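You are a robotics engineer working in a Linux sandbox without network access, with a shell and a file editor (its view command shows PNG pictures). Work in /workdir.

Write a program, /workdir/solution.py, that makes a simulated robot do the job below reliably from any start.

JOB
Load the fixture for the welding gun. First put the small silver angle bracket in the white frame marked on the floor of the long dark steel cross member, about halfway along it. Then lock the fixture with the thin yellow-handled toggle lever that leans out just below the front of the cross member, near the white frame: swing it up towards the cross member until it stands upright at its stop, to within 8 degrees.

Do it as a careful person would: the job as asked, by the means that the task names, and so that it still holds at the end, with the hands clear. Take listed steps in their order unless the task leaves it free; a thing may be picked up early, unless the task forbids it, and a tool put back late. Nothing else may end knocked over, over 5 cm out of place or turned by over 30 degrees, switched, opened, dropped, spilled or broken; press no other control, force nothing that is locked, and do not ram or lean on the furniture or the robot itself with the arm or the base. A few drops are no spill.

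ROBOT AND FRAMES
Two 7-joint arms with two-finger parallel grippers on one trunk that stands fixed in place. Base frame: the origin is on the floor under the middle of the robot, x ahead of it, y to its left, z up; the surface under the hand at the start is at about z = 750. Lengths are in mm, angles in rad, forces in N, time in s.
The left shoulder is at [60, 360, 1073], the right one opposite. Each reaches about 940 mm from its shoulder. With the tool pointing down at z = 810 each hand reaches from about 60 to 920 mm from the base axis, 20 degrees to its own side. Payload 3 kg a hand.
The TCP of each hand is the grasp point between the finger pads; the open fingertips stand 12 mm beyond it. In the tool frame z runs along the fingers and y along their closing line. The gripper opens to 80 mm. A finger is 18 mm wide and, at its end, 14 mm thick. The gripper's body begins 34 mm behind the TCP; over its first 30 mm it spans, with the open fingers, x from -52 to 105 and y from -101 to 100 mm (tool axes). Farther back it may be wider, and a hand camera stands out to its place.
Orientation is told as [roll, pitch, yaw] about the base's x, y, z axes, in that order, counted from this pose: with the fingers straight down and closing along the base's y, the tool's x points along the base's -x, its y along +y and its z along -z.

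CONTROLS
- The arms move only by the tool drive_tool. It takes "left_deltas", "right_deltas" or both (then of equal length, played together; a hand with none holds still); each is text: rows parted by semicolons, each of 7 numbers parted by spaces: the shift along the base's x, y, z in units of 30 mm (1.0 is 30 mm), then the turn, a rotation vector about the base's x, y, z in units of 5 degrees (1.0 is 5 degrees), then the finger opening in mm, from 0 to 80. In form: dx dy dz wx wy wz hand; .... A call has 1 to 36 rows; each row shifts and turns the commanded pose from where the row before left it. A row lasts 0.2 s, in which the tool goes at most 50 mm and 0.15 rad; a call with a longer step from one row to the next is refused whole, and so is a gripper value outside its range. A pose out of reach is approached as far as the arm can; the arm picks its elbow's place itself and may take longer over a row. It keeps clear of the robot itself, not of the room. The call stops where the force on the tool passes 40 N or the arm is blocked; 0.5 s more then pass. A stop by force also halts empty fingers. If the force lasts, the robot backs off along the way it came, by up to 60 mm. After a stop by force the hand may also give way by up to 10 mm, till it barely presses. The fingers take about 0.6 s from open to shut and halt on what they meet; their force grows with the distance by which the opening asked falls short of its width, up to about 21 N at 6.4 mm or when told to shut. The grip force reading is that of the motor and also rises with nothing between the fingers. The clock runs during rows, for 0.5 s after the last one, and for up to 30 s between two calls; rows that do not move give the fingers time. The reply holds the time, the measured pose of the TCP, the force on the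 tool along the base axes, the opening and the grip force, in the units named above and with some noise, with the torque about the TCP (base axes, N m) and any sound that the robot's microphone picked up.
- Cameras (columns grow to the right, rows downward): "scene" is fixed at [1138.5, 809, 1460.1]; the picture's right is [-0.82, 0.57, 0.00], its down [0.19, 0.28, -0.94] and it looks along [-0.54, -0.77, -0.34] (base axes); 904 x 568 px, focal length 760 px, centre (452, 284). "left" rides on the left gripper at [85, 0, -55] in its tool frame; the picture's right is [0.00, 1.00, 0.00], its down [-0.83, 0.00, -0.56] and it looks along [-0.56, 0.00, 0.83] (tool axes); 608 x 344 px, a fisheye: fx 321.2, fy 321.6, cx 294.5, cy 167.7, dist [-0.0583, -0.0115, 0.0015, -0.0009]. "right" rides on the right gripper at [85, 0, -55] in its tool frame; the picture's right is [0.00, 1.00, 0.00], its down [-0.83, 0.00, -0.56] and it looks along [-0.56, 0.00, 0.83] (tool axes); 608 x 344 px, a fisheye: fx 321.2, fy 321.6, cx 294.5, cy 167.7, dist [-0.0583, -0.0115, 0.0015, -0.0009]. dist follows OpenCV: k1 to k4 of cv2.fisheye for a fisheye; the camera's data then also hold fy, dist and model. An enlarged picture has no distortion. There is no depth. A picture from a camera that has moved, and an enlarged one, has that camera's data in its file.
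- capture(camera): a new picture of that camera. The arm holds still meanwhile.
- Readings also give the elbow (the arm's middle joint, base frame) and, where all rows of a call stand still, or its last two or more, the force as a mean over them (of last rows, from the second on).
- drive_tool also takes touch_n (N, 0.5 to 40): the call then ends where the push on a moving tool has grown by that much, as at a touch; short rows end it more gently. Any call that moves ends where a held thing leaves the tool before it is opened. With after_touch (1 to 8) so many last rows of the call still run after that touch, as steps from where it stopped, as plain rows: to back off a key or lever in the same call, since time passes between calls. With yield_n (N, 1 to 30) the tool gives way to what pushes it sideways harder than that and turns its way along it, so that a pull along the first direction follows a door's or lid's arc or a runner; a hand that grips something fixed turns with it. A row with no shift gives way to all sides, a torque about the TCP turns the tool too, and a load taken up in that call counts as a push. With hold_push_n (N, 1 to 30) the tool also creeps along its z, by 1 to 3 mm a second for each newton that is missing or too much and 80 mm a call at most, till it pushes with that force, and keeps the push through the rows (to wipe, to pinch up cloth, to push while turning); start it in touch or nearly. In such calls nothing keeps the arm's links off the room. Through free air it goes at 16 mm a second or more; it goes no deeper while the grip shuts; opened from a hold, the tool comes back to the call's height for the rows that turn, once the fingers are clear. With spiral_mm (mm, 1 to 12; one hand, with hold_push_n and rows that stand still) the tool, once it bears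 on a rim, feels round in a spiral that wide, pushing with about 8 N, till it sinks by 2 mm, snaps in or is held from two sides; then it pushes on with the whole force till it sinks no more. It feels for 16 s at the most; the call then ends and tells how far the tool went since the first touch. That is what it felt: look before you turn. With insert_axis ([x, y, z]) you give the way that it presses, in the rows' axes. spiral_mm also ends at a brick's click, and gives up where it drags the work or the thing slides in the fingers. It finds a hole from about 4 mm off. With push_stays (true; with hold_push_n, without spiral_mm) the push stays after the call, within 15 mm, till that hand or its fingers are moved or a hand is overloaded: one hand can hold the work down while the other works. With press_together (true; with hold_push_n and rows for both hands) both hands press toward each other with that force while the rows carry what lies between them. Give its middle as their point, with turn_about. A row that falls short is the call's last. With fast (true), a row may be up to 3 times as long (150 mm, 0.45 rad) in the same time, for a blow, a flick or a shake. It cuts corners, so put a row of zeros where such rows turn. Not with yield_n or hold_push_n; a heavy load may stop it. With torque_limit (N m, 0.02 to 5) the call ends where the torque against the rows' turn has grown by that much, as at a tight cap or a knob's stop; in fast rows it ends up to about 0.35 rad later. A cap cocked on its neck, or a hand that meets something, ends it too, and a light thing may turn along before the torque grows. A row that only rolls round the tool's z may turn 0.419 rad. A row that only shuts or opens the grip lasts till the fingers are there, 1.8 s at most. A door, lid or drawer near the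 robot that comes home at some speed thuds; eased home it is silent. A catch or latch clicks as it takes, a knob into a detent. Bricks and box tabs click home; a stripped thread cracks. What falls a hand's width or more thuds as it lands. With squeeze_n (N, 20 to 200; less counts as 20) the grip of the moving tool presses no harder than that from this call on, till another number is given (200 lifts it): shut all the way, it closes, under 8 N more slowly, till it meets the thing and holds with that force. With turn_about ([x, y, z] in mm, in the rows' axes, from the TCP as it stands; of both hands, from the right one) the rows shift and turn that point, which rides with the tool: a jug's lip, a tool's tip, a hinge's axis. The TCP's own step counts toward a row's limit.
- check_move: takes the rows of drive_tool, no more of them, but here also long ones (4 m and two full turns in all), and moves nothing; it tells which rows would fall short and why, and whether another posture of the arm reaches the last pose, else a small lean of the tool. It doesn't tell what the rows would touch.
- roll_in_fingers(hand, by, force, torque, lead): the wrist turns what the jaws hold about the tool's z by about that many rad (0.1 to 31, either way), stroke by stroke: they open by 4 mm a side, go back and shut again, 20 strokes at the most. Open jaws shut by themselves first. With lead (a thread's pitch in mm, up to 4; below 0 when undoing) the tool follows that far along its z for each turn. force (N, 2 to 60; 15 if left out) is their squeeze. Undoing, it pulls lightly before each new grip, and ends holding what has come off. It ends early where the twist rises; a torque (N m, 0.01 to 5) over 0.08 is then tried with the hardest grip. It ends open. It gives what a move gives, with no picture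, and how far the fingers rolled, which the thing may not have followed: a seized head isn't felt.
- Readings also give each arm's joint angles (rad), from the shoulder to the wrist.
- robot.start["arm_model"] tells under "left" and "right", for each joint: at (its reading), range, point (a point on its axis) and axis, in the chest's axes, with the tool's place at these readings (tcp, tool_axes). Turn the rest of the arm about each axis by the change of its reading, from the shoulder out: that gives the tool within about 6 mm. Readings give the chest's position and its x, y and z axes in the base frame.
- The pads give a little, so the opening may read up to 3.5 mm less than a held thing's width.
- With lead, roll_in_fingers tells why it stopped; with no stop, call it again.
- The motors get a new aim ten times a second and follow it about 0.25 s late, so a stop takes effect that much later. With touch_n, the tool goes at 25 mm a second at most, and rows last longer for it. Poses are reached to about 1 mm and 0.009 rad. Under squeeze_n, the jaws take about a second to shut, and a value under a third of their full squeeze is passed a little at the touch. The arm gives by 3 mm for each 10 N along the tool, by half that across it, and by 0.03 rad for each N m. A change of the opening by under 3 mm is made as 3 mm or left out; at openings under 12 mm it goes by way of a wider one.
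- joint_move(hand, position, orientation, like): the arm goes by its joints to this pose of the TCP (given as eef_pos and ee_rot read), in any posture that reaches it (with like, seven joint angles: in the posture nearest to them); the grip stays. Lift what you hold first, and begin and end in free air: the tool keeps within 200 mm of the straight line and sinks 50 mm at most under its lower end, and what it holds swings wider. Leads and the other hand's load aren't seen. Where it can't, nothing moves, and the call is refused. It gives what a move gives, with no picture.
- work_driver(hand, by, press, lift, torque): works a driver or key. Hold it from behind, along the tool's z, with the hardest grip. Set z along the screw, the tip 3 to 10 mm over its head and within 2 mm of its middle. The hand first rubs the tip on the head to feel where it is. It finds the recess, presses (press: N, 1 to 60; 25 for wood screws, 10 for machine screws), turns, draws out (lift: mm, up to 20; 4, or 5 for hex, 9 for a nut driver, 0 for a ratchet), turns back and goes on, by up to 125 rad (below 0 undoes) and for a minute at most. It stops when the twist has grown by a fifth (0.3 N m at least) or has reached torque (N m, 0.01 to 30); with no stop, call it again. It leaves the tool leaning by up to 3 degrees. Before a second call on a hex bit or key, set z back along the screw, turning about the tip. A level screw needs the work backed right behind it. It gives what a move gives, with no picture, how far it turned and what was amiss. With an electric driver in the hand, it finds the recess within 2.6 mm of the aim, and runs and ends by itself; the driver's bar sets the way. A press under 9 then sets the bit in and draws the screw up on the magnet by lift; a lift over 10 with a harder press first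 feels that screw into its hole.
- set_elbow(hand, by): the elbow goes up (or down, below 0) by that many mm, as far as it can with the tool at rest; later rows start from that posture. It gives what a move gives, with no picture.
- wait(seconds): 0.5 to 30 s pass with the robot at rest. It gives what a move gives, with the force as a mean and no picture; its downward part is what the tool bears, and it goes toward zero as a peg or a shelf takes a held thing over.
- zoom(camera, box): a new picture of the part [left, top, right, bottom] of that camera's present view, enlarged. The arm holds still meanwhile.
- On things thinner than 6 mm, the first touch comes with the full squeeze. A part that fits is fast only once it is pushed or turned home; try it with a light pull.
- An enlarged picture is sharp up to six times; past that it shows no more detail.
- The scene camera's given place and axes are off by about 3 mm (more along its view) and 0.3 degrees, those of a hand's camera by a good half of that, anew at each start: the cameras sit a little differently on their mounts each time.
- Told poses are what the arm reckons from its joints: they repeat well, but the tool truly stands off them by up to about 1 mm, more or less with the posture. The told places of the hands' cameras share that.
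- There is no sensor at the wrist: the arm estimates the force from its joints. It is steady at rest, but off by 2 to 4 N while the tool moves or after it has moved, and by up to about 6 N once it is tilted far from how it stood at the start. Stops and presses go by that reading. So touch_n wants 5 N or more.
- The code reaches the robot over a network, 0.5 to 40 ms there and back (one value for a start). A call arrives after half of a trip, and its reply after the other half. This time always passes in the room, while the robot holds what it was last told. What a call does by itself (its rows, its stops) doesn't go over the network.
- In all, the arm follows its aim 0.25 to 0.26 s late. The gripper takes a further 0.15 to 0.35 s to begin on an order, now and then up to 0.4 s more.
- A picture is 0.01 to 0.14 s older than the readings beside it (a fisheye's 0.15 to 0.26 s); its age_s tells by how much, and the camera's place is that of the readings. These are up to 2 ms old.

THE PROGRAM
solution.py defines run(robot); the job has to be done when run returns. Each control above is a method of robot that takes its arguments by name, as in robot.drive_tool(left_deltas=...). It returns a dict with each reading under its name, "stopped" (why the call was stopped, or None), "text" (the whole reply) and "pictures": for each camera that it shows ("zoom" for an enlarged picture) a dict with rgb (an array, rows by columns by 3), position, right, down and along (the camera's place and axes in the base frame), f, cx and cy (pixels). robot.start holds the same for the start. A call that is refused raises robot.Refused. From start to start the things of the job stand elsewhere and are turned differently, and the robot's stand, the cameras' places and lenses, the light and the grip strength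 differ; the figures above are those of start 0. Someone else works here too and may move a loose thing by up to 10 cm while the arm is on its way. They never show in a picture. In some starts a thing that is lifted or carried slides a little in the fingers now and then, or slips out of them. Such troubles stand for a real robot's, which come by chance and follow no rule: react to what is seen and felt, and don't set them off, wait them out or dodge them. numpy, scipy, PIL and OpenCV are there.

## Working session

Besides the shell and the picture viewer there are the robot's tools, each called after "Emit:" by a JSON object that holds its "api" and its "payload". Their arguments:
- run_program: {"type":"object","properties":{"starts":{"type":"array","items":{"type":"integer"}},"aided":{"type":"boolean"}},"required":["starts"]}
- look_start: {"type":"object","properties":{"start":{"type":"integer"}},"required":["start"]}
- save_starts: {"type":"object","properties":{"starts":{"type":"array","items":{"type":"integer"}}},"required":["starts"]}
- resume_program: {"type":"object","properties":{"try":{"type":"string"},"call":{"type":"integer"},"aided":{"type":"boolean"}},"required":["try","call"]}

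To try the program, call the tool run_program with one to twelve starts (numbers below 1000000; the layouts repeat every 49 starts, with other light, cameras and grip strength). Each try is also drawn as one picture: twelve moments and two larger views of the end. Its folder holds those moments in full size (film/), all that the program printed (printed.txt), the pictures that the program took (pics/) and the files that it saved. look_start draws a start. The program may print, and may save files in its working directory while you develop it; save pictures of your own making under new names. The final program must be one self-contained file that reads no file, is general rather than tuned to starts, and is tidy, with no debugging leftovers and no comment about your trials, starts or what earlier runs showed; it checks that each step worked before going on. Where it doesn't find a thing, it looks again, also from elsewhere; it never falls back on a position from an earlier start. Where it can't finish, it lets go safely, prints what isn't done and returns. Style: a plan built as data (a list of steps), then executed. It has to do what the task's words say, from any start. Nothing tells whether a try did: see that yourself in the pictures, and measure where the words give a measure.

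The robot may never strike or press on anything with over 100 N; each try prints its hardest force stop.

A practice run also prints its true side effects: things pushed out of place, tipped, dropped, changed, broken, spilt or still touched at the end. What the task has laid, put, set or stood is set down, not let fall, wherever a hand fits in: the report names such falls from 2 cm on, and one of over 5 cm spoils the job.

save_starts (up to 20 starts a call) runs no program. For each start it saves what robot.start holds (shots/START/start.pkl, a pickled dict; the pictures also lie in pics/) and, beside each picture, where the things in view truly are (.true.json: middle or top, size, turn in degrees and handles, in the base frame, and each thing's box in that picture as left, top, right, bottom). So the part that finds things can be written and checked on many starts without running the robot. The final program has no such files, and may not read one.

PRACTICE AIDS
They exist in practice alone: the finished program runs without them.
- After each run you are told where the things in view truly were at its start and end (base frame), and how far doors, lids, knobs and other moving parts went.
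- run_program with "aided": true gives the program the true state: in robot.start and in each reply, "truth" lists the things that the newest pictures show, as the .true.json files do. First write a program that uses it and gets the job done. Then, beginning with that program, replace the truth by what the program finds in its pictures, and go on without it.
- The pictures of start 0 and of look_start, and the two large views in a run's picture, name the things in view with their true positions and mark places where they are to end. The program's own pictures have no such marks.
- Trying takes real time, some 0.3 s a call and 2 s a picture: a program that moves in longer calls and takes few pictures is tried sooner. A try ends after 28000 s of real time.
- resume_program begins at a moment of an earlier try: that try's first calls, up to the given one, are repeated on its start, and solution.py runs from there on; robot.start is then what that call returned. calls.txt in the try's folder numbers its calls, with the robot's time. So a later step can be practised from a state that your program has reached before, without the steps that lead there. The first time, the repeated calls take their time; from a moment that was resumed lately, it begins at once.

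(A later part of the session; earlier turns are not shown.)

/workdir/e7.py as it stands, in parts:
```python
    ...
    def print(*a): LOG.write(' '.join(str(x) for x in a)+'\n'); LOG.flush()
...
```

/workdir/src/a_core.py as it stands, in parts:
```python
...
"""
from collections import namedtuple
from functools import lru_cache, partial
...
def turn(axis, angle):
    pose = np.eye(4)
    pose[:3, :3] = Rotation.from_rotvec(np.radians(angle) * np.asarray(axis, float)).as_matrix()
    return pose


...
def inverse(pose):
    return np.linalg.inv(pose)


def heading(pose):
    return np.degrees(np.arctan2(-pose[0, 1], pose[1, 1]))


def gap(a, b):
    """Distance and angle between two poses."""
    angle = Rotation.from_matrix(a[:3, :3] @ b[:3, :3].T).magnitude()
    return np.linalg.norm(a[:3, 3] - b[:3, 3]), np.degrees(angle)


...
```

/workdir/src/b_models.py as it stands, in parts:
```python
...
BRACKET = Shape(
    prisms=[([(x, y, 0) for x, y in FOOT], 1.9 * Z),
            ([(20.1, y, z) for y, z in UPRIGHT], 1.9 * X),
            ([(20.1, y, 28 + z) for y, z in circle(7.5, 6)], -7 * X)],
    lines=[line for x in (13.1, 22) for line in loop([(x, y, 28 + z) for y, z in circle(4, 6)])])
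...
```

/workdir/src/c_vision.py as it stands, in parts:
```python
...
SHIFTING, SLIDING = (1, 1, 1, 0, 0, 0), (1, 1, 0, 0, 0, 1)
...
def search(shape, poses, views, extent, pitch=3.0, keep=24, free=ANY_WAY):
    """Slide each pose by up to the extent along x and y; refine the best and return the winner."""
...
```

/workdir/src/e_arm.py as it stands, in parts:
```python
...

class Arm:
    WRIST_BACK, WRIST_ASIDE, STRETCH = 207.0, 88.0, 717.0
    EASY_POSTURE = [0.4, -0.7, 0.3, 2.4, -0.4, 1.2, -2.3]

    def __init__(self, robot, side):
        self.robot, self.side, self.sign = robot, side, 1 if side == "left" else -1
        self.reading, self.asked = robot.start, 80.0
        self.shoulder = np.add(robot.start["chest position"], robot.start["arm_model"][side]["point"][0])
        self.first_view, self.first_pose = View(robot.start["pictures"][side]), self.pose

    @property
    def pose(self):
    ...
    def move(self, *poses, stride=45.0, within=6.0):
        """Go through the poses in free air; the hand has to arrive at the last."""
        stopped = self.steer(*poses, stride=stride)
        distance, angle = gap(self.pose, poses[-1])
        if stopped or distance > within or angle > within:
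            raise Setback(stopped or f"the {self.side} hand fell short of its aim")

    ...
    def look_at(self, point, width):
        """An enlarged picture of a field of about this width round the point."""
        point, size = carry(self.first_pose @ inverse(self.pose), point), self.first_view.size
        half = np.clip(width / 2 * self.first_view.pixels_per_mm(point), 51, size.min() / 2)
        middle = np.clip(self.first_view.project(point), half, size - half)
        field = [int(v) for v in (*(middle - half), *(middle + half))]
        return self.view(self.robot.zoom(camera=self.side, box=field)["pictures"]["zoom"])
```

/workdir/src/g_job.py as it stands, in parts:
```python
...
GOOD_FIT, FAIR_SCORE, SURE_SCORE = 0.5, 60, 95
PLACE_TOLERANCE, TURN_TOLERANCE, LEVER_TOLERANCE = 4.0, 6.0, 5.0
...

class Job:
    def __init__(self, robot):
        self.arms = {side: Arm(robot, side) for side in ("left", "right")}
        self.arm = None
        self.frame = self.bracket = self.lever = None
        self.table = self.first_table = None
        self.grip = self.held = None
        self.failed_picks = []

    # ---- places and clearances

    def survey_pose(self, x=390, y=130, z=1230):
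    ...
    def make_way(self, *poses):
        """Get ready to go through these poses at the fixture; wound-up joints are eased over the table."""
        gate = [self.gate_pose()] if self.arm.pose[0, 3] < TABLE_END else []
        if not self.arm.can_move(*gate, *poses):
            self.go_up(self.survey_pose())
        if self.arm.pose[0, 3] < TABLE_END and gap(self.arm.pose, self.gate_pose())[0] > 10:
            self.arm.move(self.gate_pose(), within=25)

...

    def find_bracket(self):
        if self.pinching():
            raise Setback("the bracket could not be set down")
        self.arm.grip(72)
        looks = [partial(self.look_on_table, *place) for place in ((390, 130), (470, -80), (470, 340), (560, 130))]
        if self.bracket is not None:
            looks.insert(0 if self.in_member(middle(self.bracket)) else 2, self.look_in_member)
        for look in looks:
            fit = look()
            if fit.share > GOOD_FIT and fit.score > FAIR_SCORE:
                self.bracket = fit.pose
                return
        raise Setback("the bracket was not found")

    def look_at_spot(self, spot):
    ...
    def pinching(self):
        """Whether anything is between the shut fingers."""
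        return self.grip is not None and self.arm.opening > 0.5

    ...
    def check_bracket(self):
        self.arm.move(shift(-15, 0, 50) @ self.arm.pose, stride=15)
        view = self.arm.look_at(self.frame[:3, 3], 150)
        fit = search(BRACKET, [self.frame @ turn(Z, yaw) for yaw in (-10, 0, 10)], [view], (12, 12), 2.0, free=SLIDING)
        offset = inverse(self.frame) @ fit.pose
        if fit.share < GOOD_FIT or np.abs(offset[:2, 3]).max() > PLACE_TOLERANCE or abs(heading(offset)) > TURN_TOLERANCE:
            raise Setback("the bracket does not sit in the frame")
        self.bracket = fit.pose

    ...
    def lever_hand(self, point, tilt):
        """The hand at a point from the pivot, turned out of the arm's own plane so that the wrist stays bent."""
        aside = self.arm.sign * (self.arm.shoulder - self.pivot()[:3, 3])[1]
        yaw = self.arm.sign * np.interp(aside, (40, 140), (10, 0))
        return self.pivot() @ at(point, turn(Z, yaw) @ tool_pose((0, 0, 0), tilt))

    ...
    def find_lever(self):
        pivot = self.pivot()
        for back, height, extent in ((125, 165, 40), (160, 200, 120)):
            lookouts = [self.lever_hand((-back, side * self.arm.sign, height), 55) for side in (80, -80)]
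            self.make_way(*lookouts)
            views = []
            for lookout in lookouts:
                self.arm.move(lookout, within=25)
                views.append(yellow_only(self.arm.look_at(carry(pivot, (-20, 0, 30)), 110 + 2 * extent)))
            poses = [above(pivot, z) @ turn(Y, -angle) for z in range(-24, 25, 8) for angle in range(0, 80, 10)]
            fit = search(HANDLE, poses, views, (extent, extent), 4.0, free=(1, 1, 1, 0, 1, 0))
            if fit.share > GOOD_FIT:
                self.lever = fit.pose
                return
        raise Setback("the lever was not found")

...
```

```bash
cd /workdir && python - <<'E'
p='src/g_job.py'; s=open(p).read()
s=s.replace("""        self.failed_picks = []

    # ---- places""","""        self.failed_picks = []
        self.lookouts = deque([(390, 130), (470, -80), (470, 340), (560, 130)])

    # ---- places""")
s=s.replace("""    def find_bracket(self):
        if self.pinching():""","""    def find_bracket(self):
        \"\"\"Look from one place after another; if a sighting led nowhere, the next one is from elsewhere.\"\"\"
        if self.pinching():""")
s=s.replace("""for place in ((390, 130), (470, -80), (470, 340), (560, 130))]""","""for place in self.lookouts]""")
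s=s.replace("""            if fit.share > GOOD_FIT and fit.score > FAIR_SCORE:
                self.bracket = fit.pose
""","""            if fit.share > GOOD_FIT and fit.score > FAIR_SCORE:
                if self.bracket is not None and gap(fit.pose, self.bracket)[0] < 6:
                    self.lookouts.rotate(-1)
                self.bracket = fit.pose
""")
s=s.replace("""        view = self.arm.look_at(self.frame[:3, 3], 150)
        fit = search(BRACKET, [self.frame @ turn(Z, yaw) for yaw in (-10, 0, 10)], [view], (12, 12), 2.0, free=SLIDING)
        offset = inverse(self.frame) @ fit.pose
        if fit.share < GOOD_FIT or np.abs(offset[:2, 3]).max() > PLACE_TOLERANCE or abs(heading(offset)) > TURN_TOLERANCE:
""","""        guesses = [self.frame @ turn(Z, yaw) for yaw in (-10, 0, 10)]
        fit = search(BRACKET, guesses, [self.arm.look_at(self.frame[:3, 3], 150)], (12, 12), 2.0, free=SLIDING)
        offset = inverse(self.frame) @ fit.pose
        distance, angle = np.abs(offset[:2, 3]).max(), abs(heading(offset))
        if fit.share < GOOD_FIT or distance > PLACE_TOLERANCE or angle > TURN_TOLERANCE:
""")
s=s.replace("""class Job:
    def __init__""","""class Job:
    \"\"\"What is known of the scene, and the steps of the work.\"\"\"

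    def __init__""")
s=s.replace("""            self.make_way(*lookouts)
            views = []
            for lookout in lookouts:
                self.arm.move(lookout, within=25)""","""            self.make_way(*stands)
            views = []
            for stand in stands:
                self.arm.move(stand, within=25)""").replace("            lookouts = [self.lever_hand(","            stands = [self.lever_hand(")
open(p,'w').write(s)
p='src/a_core.py'; s=open(p).read()
s=s.replace("from collections import namedtuple","from collections import deque, namedtuple")
open(p,'w').write(s)
p='src/e_arm.py'; s=open(p).read()
s=s.replace("""class Arm:
    WRIST_BACK""","""class Arm:
    \"\"\"One arm with its gripper and its camera.\"\"\"

    WRIST_BACK""")
open(p,'w').write(s)
E
cat src/[a-y]_*.py > v/final.py; python -m pyflakes v/final.py 2>&1 | head; awk 'length>118{print FILENAME":"FNR": "length}' src/[a-y]_*.py
python - <<'E'
import ast,re,collections
s=open('/workdir/v/final.py').read(); t=ast.parse(s)
names=set()
for n in ast.walk(t):
    if isinstance(n,(ast.FunctionDef,ast.ClassDef)): names.add(n.name)
    if isinstance(n,ast.Name) and isinstance(n.ctx,ast.Store): names.add(n.id)
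    if isinstance(n,ast.Attribute) and isinstance(n.ctx,ast.Store): names.add(n.attr)
    if isinstance(n,ast.arg): names.add(n.arg)
    if isinstance(n,ast.alias): names.add(n.asname or n.name)
loads=collections.Counter([n.id for n in ast.walk(t) if isinstance(n,ast.Name) and isinstance(n.ctx,ast.Load)]+[n.attr for n in ast.walk(t) if isinstance(n,ast.Attribute) and isinstance(n.ctx,ast.Load)])
print('unused',[n for n in names if not loads[n]]); print(len(s.splitlines()))
E
```

```text
python3.13: No module named pyflakes
unused ['__init__', 'run', '_']
1114
```

```bash
cd /workdir && cat src/[a-y]_*.py > solution.py && python -c "import solution; print(len(solution.PLAN))" && grep -n -i -E "truth|open\(|pickle|start ?[0-9]|trial" solution.py; md5sum solution.py
```

```text
9
f406790222b4f43fd320e5c77f41fa4b  solution.py
```

Emit:
{"api": "run_program", "payload": {"starts": [117,167,217,267,318,370,420,470,520,570,620,670], "aided": false}}

```text
start 117: the program ran to its end; ended at 172 s after 123 calls; force stops 0; side effects: none; picture: runs/028_start117/film.png
truly, at the start (base frame, mm): reinforcing bracket middle [320.0, 189.0, 775.0], turned -90.0 degrees; white frame in the cross member top [970.0, 220.0, 1043.0], turned -90.0 degrees; yellow toggle lever middle [779.0, 116.0, 992.0], turned to 60.0 degrees (shut 0.0, open 60.0)
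truly, at the end (base frame, mm): reinforcing bracket middle [969.0, 220.0, 1065.0], turned -91.0 degrees; white frame in the cross member top [970.0, 220.0, 1043.0], turned -90.0 degrees; yellow toggle lever middle [826.0, 116.0, 993.0], turned to -0.1 degrees (shut 0.0, open 60.0); steel cross member middle [970.0, 200.0, 1070.0], turned -90.0 degrees; worn electrode cap middle [530.0, 65.0, 761.0], turned -90.0 degrees; worn electrode cap middle [550.0, 20.0, 761.0], turned -90.0 degrees
truly, parts that move: yellow toggle lever turns from 0 (shut) to 60 (open) degrees: 60 at the start, -0.1 to 60 on the way, -0.1 at the end; inner left clamp arm turns from -3 (shut) to 100 (open) degrees: -0.4 at the start, -0.4 to -0.4 on the way, -0.4 at the end; upper electrode arm turns from -11 (shut) to 4 (open) degrees: 0 at the start, 0 to 0 on the way, 0 at the end; inner right clamp arm turns from -3 (shut) to 100 (open) degrees: -0.4 at the start, -0.4 to -0.4 on the way, -0.4 at the end; outer left clamp arm turns from -3 (shut) to 100 (open) degrees: -0.4 at the start, -0.4 to -0.4 on the way, -0.4 at the end
Could not pick up the bracket: the bracket slipped in or out of the fingers
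Could not pick up the bracket: the bracket is not where it was
The bracket is in the white frame and the lever is locked.

start 167: the program ran to its end; ended at 101 s after 67 calls; force stops 0; side effects: none; picture: runs/028_start167/film.png
truly, at the start (base frame, mm): reinforcing bracket middle [368.0, 100.0, 775.0], turned -90.0 degrees; white frame in the cross member top [970.0, 220.0, 1043.0], turned -90.0 degrees; yellow toggle lever middle [779.0, 116.0, 992.0], turned to 60.0 degrees (shut 0.0, open 60.0)
truly, at the end (base frame, mm): reinforcing bracket middle [969.0, 219.0, 1065.0], turned -90.0 degrees; white frame in the cross member top [970.0, 220.0, 1043.0], turned -90.0 degrees; yellow toggle lever middle [826.0, 116.0, 993.0], turned to -0.1 degrees (shut 0.0, open 60.0); steel cross member middle [970.0, 200.0, 1070.0], turned -90.0 degrees; worn electrode cap middle [530.0, 65.0, 761.0], turned -90.0 degrees; worn electrode cap middle [550.0, 20.0, 761.0], turned -90.0 degrees
truly, parts that move: yellow toggle lever turns from 0 (shut) to 60 (open) degrees: 60 at the start, -0.1 to 60 on the way, -0.1 at the end; green weld button slides from 0 (shut) to 4 (open) mm: -0 at the start, -0 to -0 on the way, -0 at the end; white jaw button slides from 0 (shut) to 4 (open) mm: -0 at the start, -0 to -0 on the way, -0 at the end; inner left clamp arm turns from -3 (shut) to 100 (open) degrees: -0.4 at the start, -0.4 to -0.4 on the way, -0.4 at the end; upper electrode arm turns from -11 (shut) to 4 (open) degrees: 0 at the start, 0 to 0 on the way, 0 at the end; inner right clamp arm turns from -3 (shut) to 100 (open) degrees: -0.4 at the start, -0.4 to -0.4 on the way, -0.4 at the end; outer left clamp arm turns from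 -3 (shut) to 100 (open) degrees: -0.4 at the start, -0.4 to -0.4 on the way, -0.4 at the end
The bracket is in the white frame and the lever is locked.

start 217: the program ran to its end; ended at 215 s after 145 calls; force stops 0; side effects: none; picture: runs/028_start217/film.png
truly, at the start (base frame, mm): reinforcing bracket middle [320.0, 12.0, 775.0], turned -90.0 degrees; white frame in the cross member top [970.0, 320.0, 1043.0], turned -90.0 degrees; yellow toggle lever middle [779.0, 216.0, 992.0], turned to 60.0 degrees (shut 0.0, open 60.0)
truly, at the end (base frame, mm): reinforcing bracket middle [614.0, 271.0, 772.0], turned -89.0 degrees; white frame in the cross member top [970.0, 320.0, 1043.0], turned -90.0 degrees; yellow toggle lever middle [779.0, 216.0, 992.0], turned to 60.0 degrees (shut 0.0, open 60.0)
truly, parts that move: yellow toggle lever turns from 0 (shut) to 60 (open) degrees: 60 at the start, 60 to 60 on the way, 60 at the end; green weld button slides from 0 (shut) to 4 (open) mm: -0 at the start, -0 to -0 on the way, -0 at the end; white jaw button slides from 0 (shut) to 4 (open) mm: -0 at the start, -0 to -0 on the way, -0 at the end; clamp switch turns from 0 (shut) to 60 (open) degrees: 0 at the start, 0 to 0 on the way, 0 at the end; blue reset button slides from 0 (shut) to 4 (open) mm: -0 at the start, -0 to -0 on the way, -0 at the end; weld switch turns from 0 (shut) to 60 (open) degrees: 0 at the start, 0 to 0 on the way, 0 at the end; zero count button slides from 0 (shut) to 4 (open) mm: -0 at the start, -0 to -0 on the way, -0 at the end; program dial turns from 0 (shut) to 90 (open) degrees: 0 at the start, 0 to 0 on the way, 0 at the end
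Could not carry the bracket to the cross member: the bracket slipped in or out of the fingers
Could not pick up the bracket: the hand cannot get at the bracket
Could not pick up the bracket: the hand cannot get at the bracket
Could not pick up the bracket: the hand cannot get at the bracket
Could not pick up the bracket: the hand cannot get at the bracket
Could not pick up the bracket: the hand cannot get at the bracket
Could not pick up the bracket: the hand cannot get at the bracket
Could not pick up the bracket: the hand cannot get at the bracket
Not done: pick up the bracket; carry the bracket to the cross member; set the bracket in the white frame; see that the bracket sits in the frame; find the lever; swing the lever upright; see that the lever stands upright; take the hands clear

start 267: the program ran to its end; ended at 145 s after 102 calls; force stops 0; side effects: none; picture: runs/028_start267/film.png
truly, at the start (base frame, mm): reinforcing bracket middle [276.0, 150.0, 775.0], turned -90.0 degrees; white frame in the cross member top [970.0, 270.0, 1043.0], turned -90.0 degrees; yellow toggle lever middle [779.0, 166.0, 992.0], turned to 60.0 degrees (shut 0.0, open 60.0)
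truly, at the end (base frame, mm): reinforcing bracket middle [970.0, 271.0, 1065.0], turned -90.0 degrees; yellow toggle lever middle [826.0, 166.0, 993.0], turned to -0.1 degrees (shut 0.0, open 60.0); steel cross member middle [970.0, 250.0, 1070.0], turned -90.0 degrees; worn electrode cap middle [530.0, 115.0, 761.0], turned -90.0 degrees; worn electrode cap middle [550.0, 70.0, 761.0], turned -90.0 degrees
truly, parts that move: yellow toggle lever turns from 0 (shut) to 60 (open) degrees: 60 at the start, -0.1 to 60 on the way, -0.1 at the end; green weld button slides from 0 (shut) to 4 (open) mm: -0 at the start, -0 to -0 on the way, -0 at the end; white jaw button slides from 0 (shut) to 4 (open) mm: -0 at the start, -0 to -0 on the way, -0 at the end; inner left clamp arm turns from -3 (shut) to 100 (open) degrees: -0.4 at the start, -0.4 to -0.4 on the way, -0.4 at the end; upper electrode arm turns from -11 (shut) to 4 (open) degrees: 0 at the start, 0 to 0 on the way, 0 at the end; inner right clamp arm turns from -3 (shut) to 100 (open) degrees: -0.4 at the start, -0.4 to -0.4 on the way, -0.4 at the end; outer left clamp arm turns from -3 (shut) to 100 (open) degrees: -0.4 at the start, -0.4 to -0.4 on the way, -0.4 at the end
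The bracket is in the white frame and the lever is locked.

start 318: the program ran to its end; ended at 141 s after 97 calls; force stops 0; side effects: none; picture: runs/028_start318/film.png
truly, at the start (base frame, mm): reinforcing bracket middle [320.0, 168.0, 775.0], turned -90.0 degrees; white frame in the cross member top [970.0, 220.0, 1043.0], turned -90.0 degrees; yellow toggle lever middle [779.0, 116.0, 992.0], turned to 60.0 degrees (shut 0.0, open 60.0)
truly, at the end (base frame, mm): reinforcing bracket middle [970.0, 220.0, 1065.0], turned -90.0 degrees; white frame in the cross member top [970.0, 220.0, 1043.0], turned -90.0 degrees; yellow toggle lever middle [826.0, 116.0, 993.0], turned to -0.1 degrees (shut 0.0, open 60.0); steel cross member middle [970.0, 200.0, 1070.0], turned -90.0 degrees; worn electrode cap middle [530.0, 65.0, 761.0], turned -90.0 degrees; worn electrode cap middle [550.0, 20.0, 761.0], turned -90.0 degrees
truly, parts that move: yellow toggle lever turns from 0 (shut) to 60 (open) degrees: 60 at the start, -0.1 to 60 on the way, -0.1 at the end; green weld button slides from 0 (shut) to 4 (open) mm: -0 at the start, -0 to -0 on the way, -0 at the end; inner left clamp arm turns from -3 (shut) to 100 (open) degrees: -0.4 at the start, -0.4 to -0.4 on the way, -0.4 at the end; upper electrode arm turns from -11 (shut) to 4 (open) degrees: 0 at the start, 0 to 0 on the way, 0 at the end; inner right clamp arm turns from -3 (shut) to 100 (open) degrees: -0.4 at the start, -0.4 to -0.4 on the way, -0.4 at the end; outer left clamp arm turns from -3 (shut) to 100 (open) degrees: -0.4 at the start, -0.4 to -0.4 on the way, -0.4 at the end
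Could not pick up the bracket: the bracket slipped in or out of the fingers
The bracket is in the white frame and the lever is locked.

start 370: the program ran to its end; ended at 216 s after 155 calls; force stops 0; side effects: none; picture: runs/028_start370/film.png
truly, at the start (base frame, mm): reinforcing bracket middle [287.0, 100.0, 775.0], turned -90.0 degrees; white frame in the cross member top [970.0, 220.0, 1043.0], turned -90.0 degrees; yellow toggle lever middle [779.0, 116.0, 992.0], turned to 60.0 degrees (shut 0.0, open 60.0)
truly, at the end (base frame, mm): reinforcing bracket middle [970.0, 220.0, 1065.0], turned -90.0 degrees; white frame in the cross member top [970.0, 220.0, 1043.0], turned -90.0 degrees; yellow toggle lever middle [826.0, 116.0, 993.0], turned to -0.1 degrees (shut 0.0, open 60.0); steel cross member middle [970.0, 200.0, 1070.0], turned -90.0 degrees; worn electrode cap middle [530.0, 65.0, 761.0], turned -90.0 degrees; worn electrode cap middle [550.0, 20.0, 761.0], turned -90.0 degrees
truly, parts that move: yellow toggle lever turns from 0 (shut) to 60 (open) degrees: 60 at the start, -0.1 to 60 on the way, -0.1 at the end; green weld button slides from 0 (shut) to 4 (open) mm: -0 at the start, -0 to -0 on the way, -0 at the end; inner left clamp arm turns from -3 (shut) to 100 (open) degrees: -0.4 at the start, -0.4 to -0.4 on the way, -0.4 at the end; upper electrode arm turns from -11 (shut) to 4 (open) degrees: 0 at the start, 0 to 0 on the way, 0 at the end; inner right clamp arm turns from -3 (shut) to 100 (open) degrees: -0.4 at the start, -0.4 to -0.4 on the way, -0.4 at the end; outer left clamp arm turns from -3 (shut) to 100 (open) degrees: -0.4 at the start, -0.4 to -0.4 on the way, -0.4 at the end
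Could not pick up the bracket: the bracket is not where it was
Could not pick up the bracket: the bracket slipped in or out of the fingers
The bracket is in the white frame and the lever is locked.

start 420: the program ran to its end; ended at 230 s after 153 calls; force stops 0; side effects: none; picture: runs/028_start420/film.png
truly, at the start (base frame, mm): reinforcing bracket middle [320.0, 42.0, 775.0], turned -90.0 degrees; white frame in the cross member top [970.0, 320.0, 1043.0], turned -90.0 degrees; yellow toggle lever middle [779.0, 216.0, 992.0], turned to 60.0 degrees (shut 0.0, open 60.0)
truly, at the end (base frame, mm): reinforcing bracket middle [968.0, 321.0, 1065.0], turned -90.0 degrees; white frame in the cross member top [970.0, 320.0, 1043.0], turned -90.0 degrees; yellow toggle lever middle [826.0, 216.0, 993.0], turned to -0.1 degrees (shut 0.0, open 60.0); worn electrode cap middle [530.0, 165.0, 761.0], turned -90.0 degrees; steel cross member middle [970.0, 300.0, 1070.0], turned -90.0 degrees; worn electrode cap middle [550.0, 120.0, 761.0], turned -90.0 degrees
truly, parts that move: yellow toggle lever turns from 0 (shut) to 60 (open) degrees: 60 at the start, -0.1 to 60 on the way, -0.1 at the end; clamp switch turns from 0 (shut) to 60 (open) degrees: 0 at the start, 0 to 0 on the way, 0 at the end; blue reset button slides from 0 (shut) to 4 (open) mm: -0 at the start, -0 to -0 on the way, -0 at the end; weld switch turns from 0 (shut) to 60 (open) degrees: 0 at the start, 0 to 0 on the way, 0 at the end; zero count button slides from 0 (shut) to 4 (open) mm: -0 at the start, -0 to -0 on the way, -0 at the end; inner left clamp arm turns from -3 (shut) to 100 (open) degrees: -0.4 at the start, -0.4 to -0.4 on the way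, -0.4 at the end; upper electrode arm turns from -11 (shut) to 4 (open) degrees: 0 at the start, 0 to 0 on the way, 0 at the end; inner right clamp arm turns from -3 (shut) to 100 (open) degrees: -0.4 at the start, -0.4 to -0.4 on the way, -0.4 at the end
Could not pick up the bracket: the bracket slipped in or out of the fingers
Could not pick up the bracket: the bracket slipped in or out of the fingers
Could not pick up the bracket: the bracket slipped in or out of the fingers
The bracket is in the white frame and the lever is locked.

start 470: the program ran to its end; ended at 99 s after 67 calls; force stops 0; side effects: none; picture: runs/028_start470/film.png
truly, at the start (base frame, mm): reinforcing bracket middle [351.0, 100.0, 775.0], turned -90.0 degrees; white frame in the cross member top [970.0, 220.0, 1043.0], turned -90.0 degrees; yellow toggle lever middle [779.0, 116.0, 992.0], turned to 60.0 degrees (shut 0.0, open 60.0)
truly, at the end (base frame, mm): reinforcing bracket middle [970.0, 220.0, 1065.0], turned -90.0 degrees; white frame in the cross member top [970.0, 220.0, 1043.0], turned -90.0 degrees; yellow toggle lever middle [826.0, 116.0, 993.0], turned to -0.1 degrees (shut 0.0, open 60.0); steel cross member middle [970.0, 200.0, 1070.0], turned -90.0 degrees; worn electrode cap middle [530.0, 65.0, 761.0], turned -90.0 degrees; worn electrode cap middle [550.0, 20.0, 761.0], turned -90.0 degrees
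truly, parts that move: yellow toggle lever turns from 0 (shut) to 60 (open) degrees: 60 at the start, -0.1 to 60 on the way, -0.1 at the end; inner left clamp arm turns from -3 (shut) to 100 (open) degrees: -0.4 at the start, -0.4 to -0.4 on the way, -0.4 at the end; upper electrode arm turns from -11 (shut) to 4 (open) degrees: 0 at the start, 0 to 0 on the way, 0 at the end; inner right clamp arm turns from -3 (shut) to 100 (open) degrees: -0.4 at the start, -0.4 to -0.4 on the way, -0.4 at the end; outer left clamp arm turns from -3 (shut) to 100 (open) degrees: -0.4 at the start, -0.4 to -0.4 on the way, -0.4 at the end
The bracket is in the white frame and the lever is locked.

start 520: the program ran to its end; ended at 242 s after 152 calls; force stops 0; side effects: none; picture: runs/028_start520/film.png
truly, at the start (base frame, mm): reinforcing bracket middle [320.0, 11.0, 775.0], turned -90.0 degrees; white frame in the cross member top [970.0, 220.0, 1043.0], turned -90.0 degrees; yellow toggle lever middle [779.0, 116.0, 992.0], turned to 60.0 degrees (shut 0.0, open 60.0)
truly, at the end (base frame, mm): reinforcing bracket middle [969.0, 220.0, 1065.0], turned -90.0 degrees; white frame in the cross member top [970.0, 220.0, 1043.0], turned -90.0 degrees; yellow toggle lever middle [826.0, 116.0, 993.0], turned to -0.1 degrees (shut 0.0, open 60.0); steel cross member middle [970.0, 200.0, 1070.0], turned -90.0 degrees; worn electrode cap middle [536.0, 62.0, 761.0], turned -88.0 degrees; worn electrode cap middle [550.0, 20.0, 761.0], turned -90.0 degrees
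truly, parts that move: yellow toggle lever turns from 0 (shut) to 60 (open) degrees: 60 at the start, -0.1 to 60 on the way, -0.1 at the end; green weld button slides from 0 (shut) to 4 (open) mm: -0 at the start, -0 to -0 on the way, -0 at the end; inner left clamp arm turns from -3 (shut) to 100 (open) degrees: -0.4 at the start, -0.4 to -0.4 on the way, -0.4 at the end; clamp switch turns from 0 (shut) to 60 (open) degrees: 0 at the start, 0 to 0 on the way, 0 at the end; blue reset button slides from 0 (shut) to 4 (open) mm: -0 at the start, -0 to -0 on the way, -0 at the end; upper electrode arm turns from -11 (shut) to 4 (open) degrees: 0 at the start, 0 to 0 on the way, 0 at the end; inner right clamp arm turns from -3 (shut) to 100 (open) degrees: -0.4 at the start, -0.4 to -0.4 on the way, -0.4 at the end; outer left clamp arm turns from -3 (shut) to 100 (open) degrees: -0.4 at the start, -0.4 to -0.4 on the way, -0.4 at the end
Could not pick up the bracket: the bracket slipped in or out of the fingers
Could not pick up the bracket: the bracket slipped in or out of the fingers
The bracket is in the white frame and the lever is locked.

start 570: the program ran to its end; ended at 417 s after 280 calls; force stops 0; side effects: none; picture: runs/028_start570/film.png
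truly, at the start (base frame, mm): reinforcing bracket middle [353.0, 100.0, 775.0], turned -90.0 degrees; white frame in the cross member top [970.0, 220.0, 1043.0], turned -90.0 degrees; yellow toggle lever middle [779.0, 116.0, 992.0], turned to 60.0 degrees (shut 0.0, open 60.0)
truly, at the end (base frame, mm): reinforcing bracket middle [970.0, 219.0, 1065.0], turned -90.0 degrees; white frame in the cross member top [970.0, 220.0, 1043.0], turned -90.0 degrees; yellow toggle lever middle [826.0, 116.0, 993.0], turned to -0.1 degrees (shut 0.0, open 60.0); steel cross member middle [970.0, 200.0, 1070.0], turned -90.0 degrees; worn electrode cap middle [530.0, 65.0, 761.0], turned -90.0 degrees; worn electrode cap middle [550.0, 20.0, 761.0], turned -90.0 degrees
truly, parts that move: yellow toggle lever turns from 0 (shut) to 60 (open) degrees: 60 at the start, -0.1 to 60 on the way, -0.1 at the end; green weld button slides from 0 (shut) to 4 (open) mm: -0 at the start, -0 to -0 on the way, -0 at the end; white jaw button slides from 0 (shut) to 4 (open) mm: -0 at the start, -0 to -0 on the way, -0 at the end; inner left clamp arm turns from -3 (shut) to 100 (open) degrees: -0.4 at the start, -0.4 to -0.4 on the way, -0.4 at the end; upper electrode arm turns from -11 (shut) to 4 (open) degrees: 0 at the start, 0 to 0 on the way, 0 at the end; inner right clamp arm turns from -3 (shut) to 100 (open) degrees: -0.4 at the start, -0.4 to -0.4 on the way, -0.4 at the end; outer left clamp arm turns from -3 (shut) to 100 (open) degrees: -0.4 at the start, -0.4 to -0.4 on the way, -0.4 at the end
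Could not pick up the bracket: the bracket slipped in or out of the fingers
Could not pick up the bracket: the bracket slipped in or out of the fingers
Could not pick up the bracket: the bracket is not where it was
Could not pick up the bracket: the bracket slipped in or out of the fingers
Could not pick up the bracket: the bracket slipped in or out of the fingers
Could not pick up the bracket: the bracket slipped in or out of the fingers
The bracket is in the white frame and the lever is locked.

start 620: the program ran to its end; ended at 101 s after 67 calls; force stops 0; side effects: none; picture: runs/028_start620/film.png
truly, at the start (base frame, mm): reinforcing bracket middle [320.0, -68.0, 775.0], turned -90.0 degrees; white frame in the cross member top [970.0, 220.0, 1043.0], turned -90.0 degrees; yellow toggle lever middle [779.0, 116.0, 992.0], turned to 60.0 degrees (shut 0.0, open 60.0)
truly, at the end (base frame, mm): reinforcing bracket middle [970.0, 220.0, 1065.0], turned -90.0 degrees; white frame in the cross member top [970.0, 220.0, 1043.0], turned -90.0 degrees; yellow toggle lever middle [826.0, 116.0, 993.0], turned to -0.1 degrees (shut 0.0, open 60.0); steel cross member middle [970.0, 200.0, 1070.0], turned -90.0 degrees; worn electrode cap middle [530.0, 65.0, 761.0], turned -90.0 degrees; worn electrode cap middle [550.0, 20.0, 761.0], turned -90.0 degrees
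truly, parts that move: yellow toggle lever turns from 0 (shut) to 60 (open) degrees: 60 at the start, -0.1 to 60 on the way, -0.1 at the end; green weld button slides from 0 (shut) to 4 (open) mm: -0 at the start, -0 to -0 on the way, -0 at the end; white jaw button slides from 0 (shut) to 4 (open) mm: -0 at the start, -0 to -0 on the way, -0 at the end; inner left clamp arm turns from -3 (shut) to 100 (open) degrees: -0.4 at the start, -0.4 to -0.4 on the way, -0.4 at the end; clamp switch turns from 0 (shut) to 60 (open) degrees: 0 at the start, 0 to 0 on the way, 0 at the end; blue reset button slides from 0 (shut) to 4 (open) mm: -0 at the start, -0 to -0 on the way, -0 at the end; weld switch turns from 0 (shut) to 60 (open) degrees: 0 at the start, 0 to 0 on the way, 0 at the end; zero count button slides from 0 (shut) to 4 (open) mm: -0 at the start, -0 to -0 on the way, -0 at the end
The bracket is in the white frame and the lever is locked.

start 670: the program ran to its end; ended at 105 s after 71 calls; force stops 0; side effects: none; picture: runs/028_start670/film.png
truly, at the start (base frame, mm): reinforcing bracket middle [320.0, 263.0, 775.0], turned -90.0 degrees; white frame in the cross member top [970.0, 320.0, 1043.0], turned -90.0 degrees; yellow toggle lever middle [779.0, 216.0, 992.0], turned to 60.0 degrees (shut 0.0, open 60.0)
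truly, at the end (base frame, mm): reinforcing bracket middle [971.0, 320.0, 1065.0], turned -90.0 degrees; white frame in the cross member top [970.0, 320.0, 1043.0], turned -90.0 degrees; yellow toggle lever middle [826.0, 216.0, 993.0], turned to -0.1 degrees (shut 0.0, open 60.0); worn electrode cap middle [530.0, 165.0, 761.0], turned -90.0 degrees; steel cross member middle [970.0, 300.0, 1070.0], turned -90.0 degrees; worn electrode cap middle [550.0, 120.0, 761.0], turned -90.0 degrees
truly, parts that move: yellow toggle lever turns from 0 (shut) to 60 (open) degrees: 60 at the start, -0.1 to 60 on the way, -0.1 at the end; inner left clamp arm turns from -3 (shut) to 100 (open) degrees: -0.4 at the start, -0.4 to -0.4 on the way, -0.4 at the end; upper electrode arm turns from -11 (shut) to 4 (open) degrees: 0 at the start, 0 to 0 on the way, 0 at the end; inner right clamp arm turns from -3 (shut) to 100 (open) degrees: -0.4 at the start, -0.4 to -0.4 on the way, -0.4 at the end; outer left clamp arm turns from -3 (shut) to 100 (open) degrees: -0.4 at the start, -0.4 to -0.4 on the way, -0.4 at the end
The bracket is in the white frame and the lever is locked.
```

View /workdir/runs/028_start217/film.png

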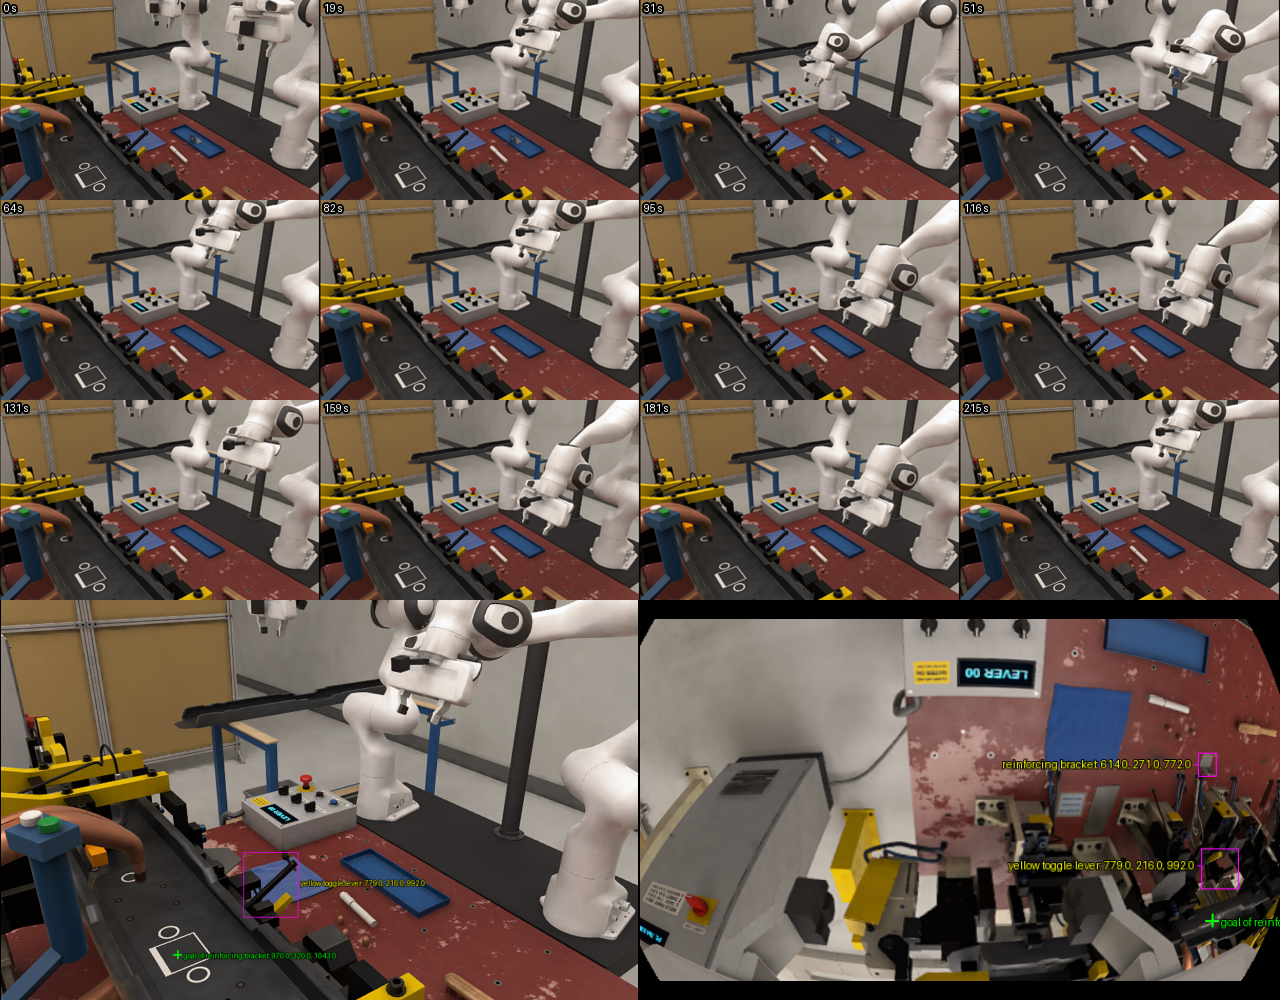

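```bash
cd /workdir && cp solution.py v/solution_v1.py; cut -c1-170 runs/028_start217/calls.txt | sed -n 20,62p; ls runs/028_start217/pics | head -50 | tr '\n' ' '
```

```text
20 32.6 s drive_tool
21 35.1 s drive_tool
22 35.2 s zoom
23 36.9 s drive_tool
24 39.2 s drive_tool
25 40.6 s drive_tool
26 40.6 s zoom
27 42.1 s drive_tool
28 44.6 s drive_tool
29 46.6 s drive_tool
30 51.4 s drive_tool
31 51.4 s check_move
32 53.1 s drive_tool
33 54.3 s drive_tool
34 56.2 s drive_tool
35 57.6 s drive_tool
36 59.3 s drive_tool
37 59.3 s check_move
38 61.5 s drive_tool
39 62.5 s joint_move
40 63.9 s drive_tool
41 66.4 s drive_tool
42 67.7 s drive_tool
43 67.8 s check_move
44 69.1 s drive_tool
45 69.9 s joint_move
46 71.2 s drive_tool
47 71.2 s capture
48 71.5 s zoom
49 75.2 s drive_tool
50 75.2 s zoom
51 79.3 s drive_tool
52 79.4 s check_move
53 81.9 s drive_tool
54 82.7 s joint_move
55 84.0 s drive_tool
56 86.0 s drive_tool
57 87.3 s drive_tool
58 87.3 s check_move
59 88.7 s drive_tool
60 89.4 s joint_move
61 90.8 s drive_tool
62 90.8 s capture
000_left.json 000_left.png 000_right.json 000_right.png 000_scene.json 000_scene.png 006_zoom.json 006_zoom.png 007_zoom.json 007_zoom.png 017_left.json 017_left.png 018_zoom.json 018_zoom.png 021_zoom.json 021_zoom.png 027_zoom.json 027_zoom.png 032_zoom.json 032_zoom.png 058_left.json 058_left.png 059_zoom.json 059_zoom.png 062_zoom.json 062_zoom.png 076_left.json 076_left.png 077_zoom.json 077_zoom.png 080_zoom.json 080_zoom.png 094_left.json 094_left.png 095_zoom.json 095_zoom.png 098_zoom.json 098_zoom.png 112_left.json 112_left.png 113_zoom.json 113_zoom.png 115_zoom.json 115_zoom.png 129_left.json 129_left.png 130_zoom.json 130_zoom.png 133_zoom.json 133_zoom.png 
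```

```bash
cd /workdir && cat runs/028_start217/pics/059_zoom.json; echo; cat runs/028_start217/pics/058_left.json; python - <<'E'
import cv2,numpy as np
d='/workdir/runs/028_start217/pics/'
a=cv2.resize(cv2.imread(d+'058_left.png'),None,fx=2,fy=2,interpolation=cv2.INTER_CUBIC)
b=np.hstack([cv2.imread(d+'059_zoom.png'),cv2.imread(d+'062_zoom.png')])
cv2.imwrite('/workdir/v/a.png',np.vstack([a,b]))
E
```

```text
{"position": [442.4, 130.4, 1317.1], "right": [-0.0059, -1.0, -0.0006], "down": [-0.9897, 0.0057, 0.1432], "along": [-0.1432, 0.0013, -0.9897], "f": 1405.9, "cx": 728.4, "cy": 901.1, "age_s": 0.251}
{"position": [442.4, 130.4, 1317.1], "right": [-0.0059, -1.0, -0.0006], "down": [-0.9897, 0.0058, 0.1432], "along": [-0.1432, 0.0013, -0.9897], "f": 321.2, "cx": 294.5, "cy": 167.7, "fy": 321.6, "dist": [-0.0583, -0.0115, 0.0015, -0.0009], "model": "fisheye", "age_s": 0.253}
```

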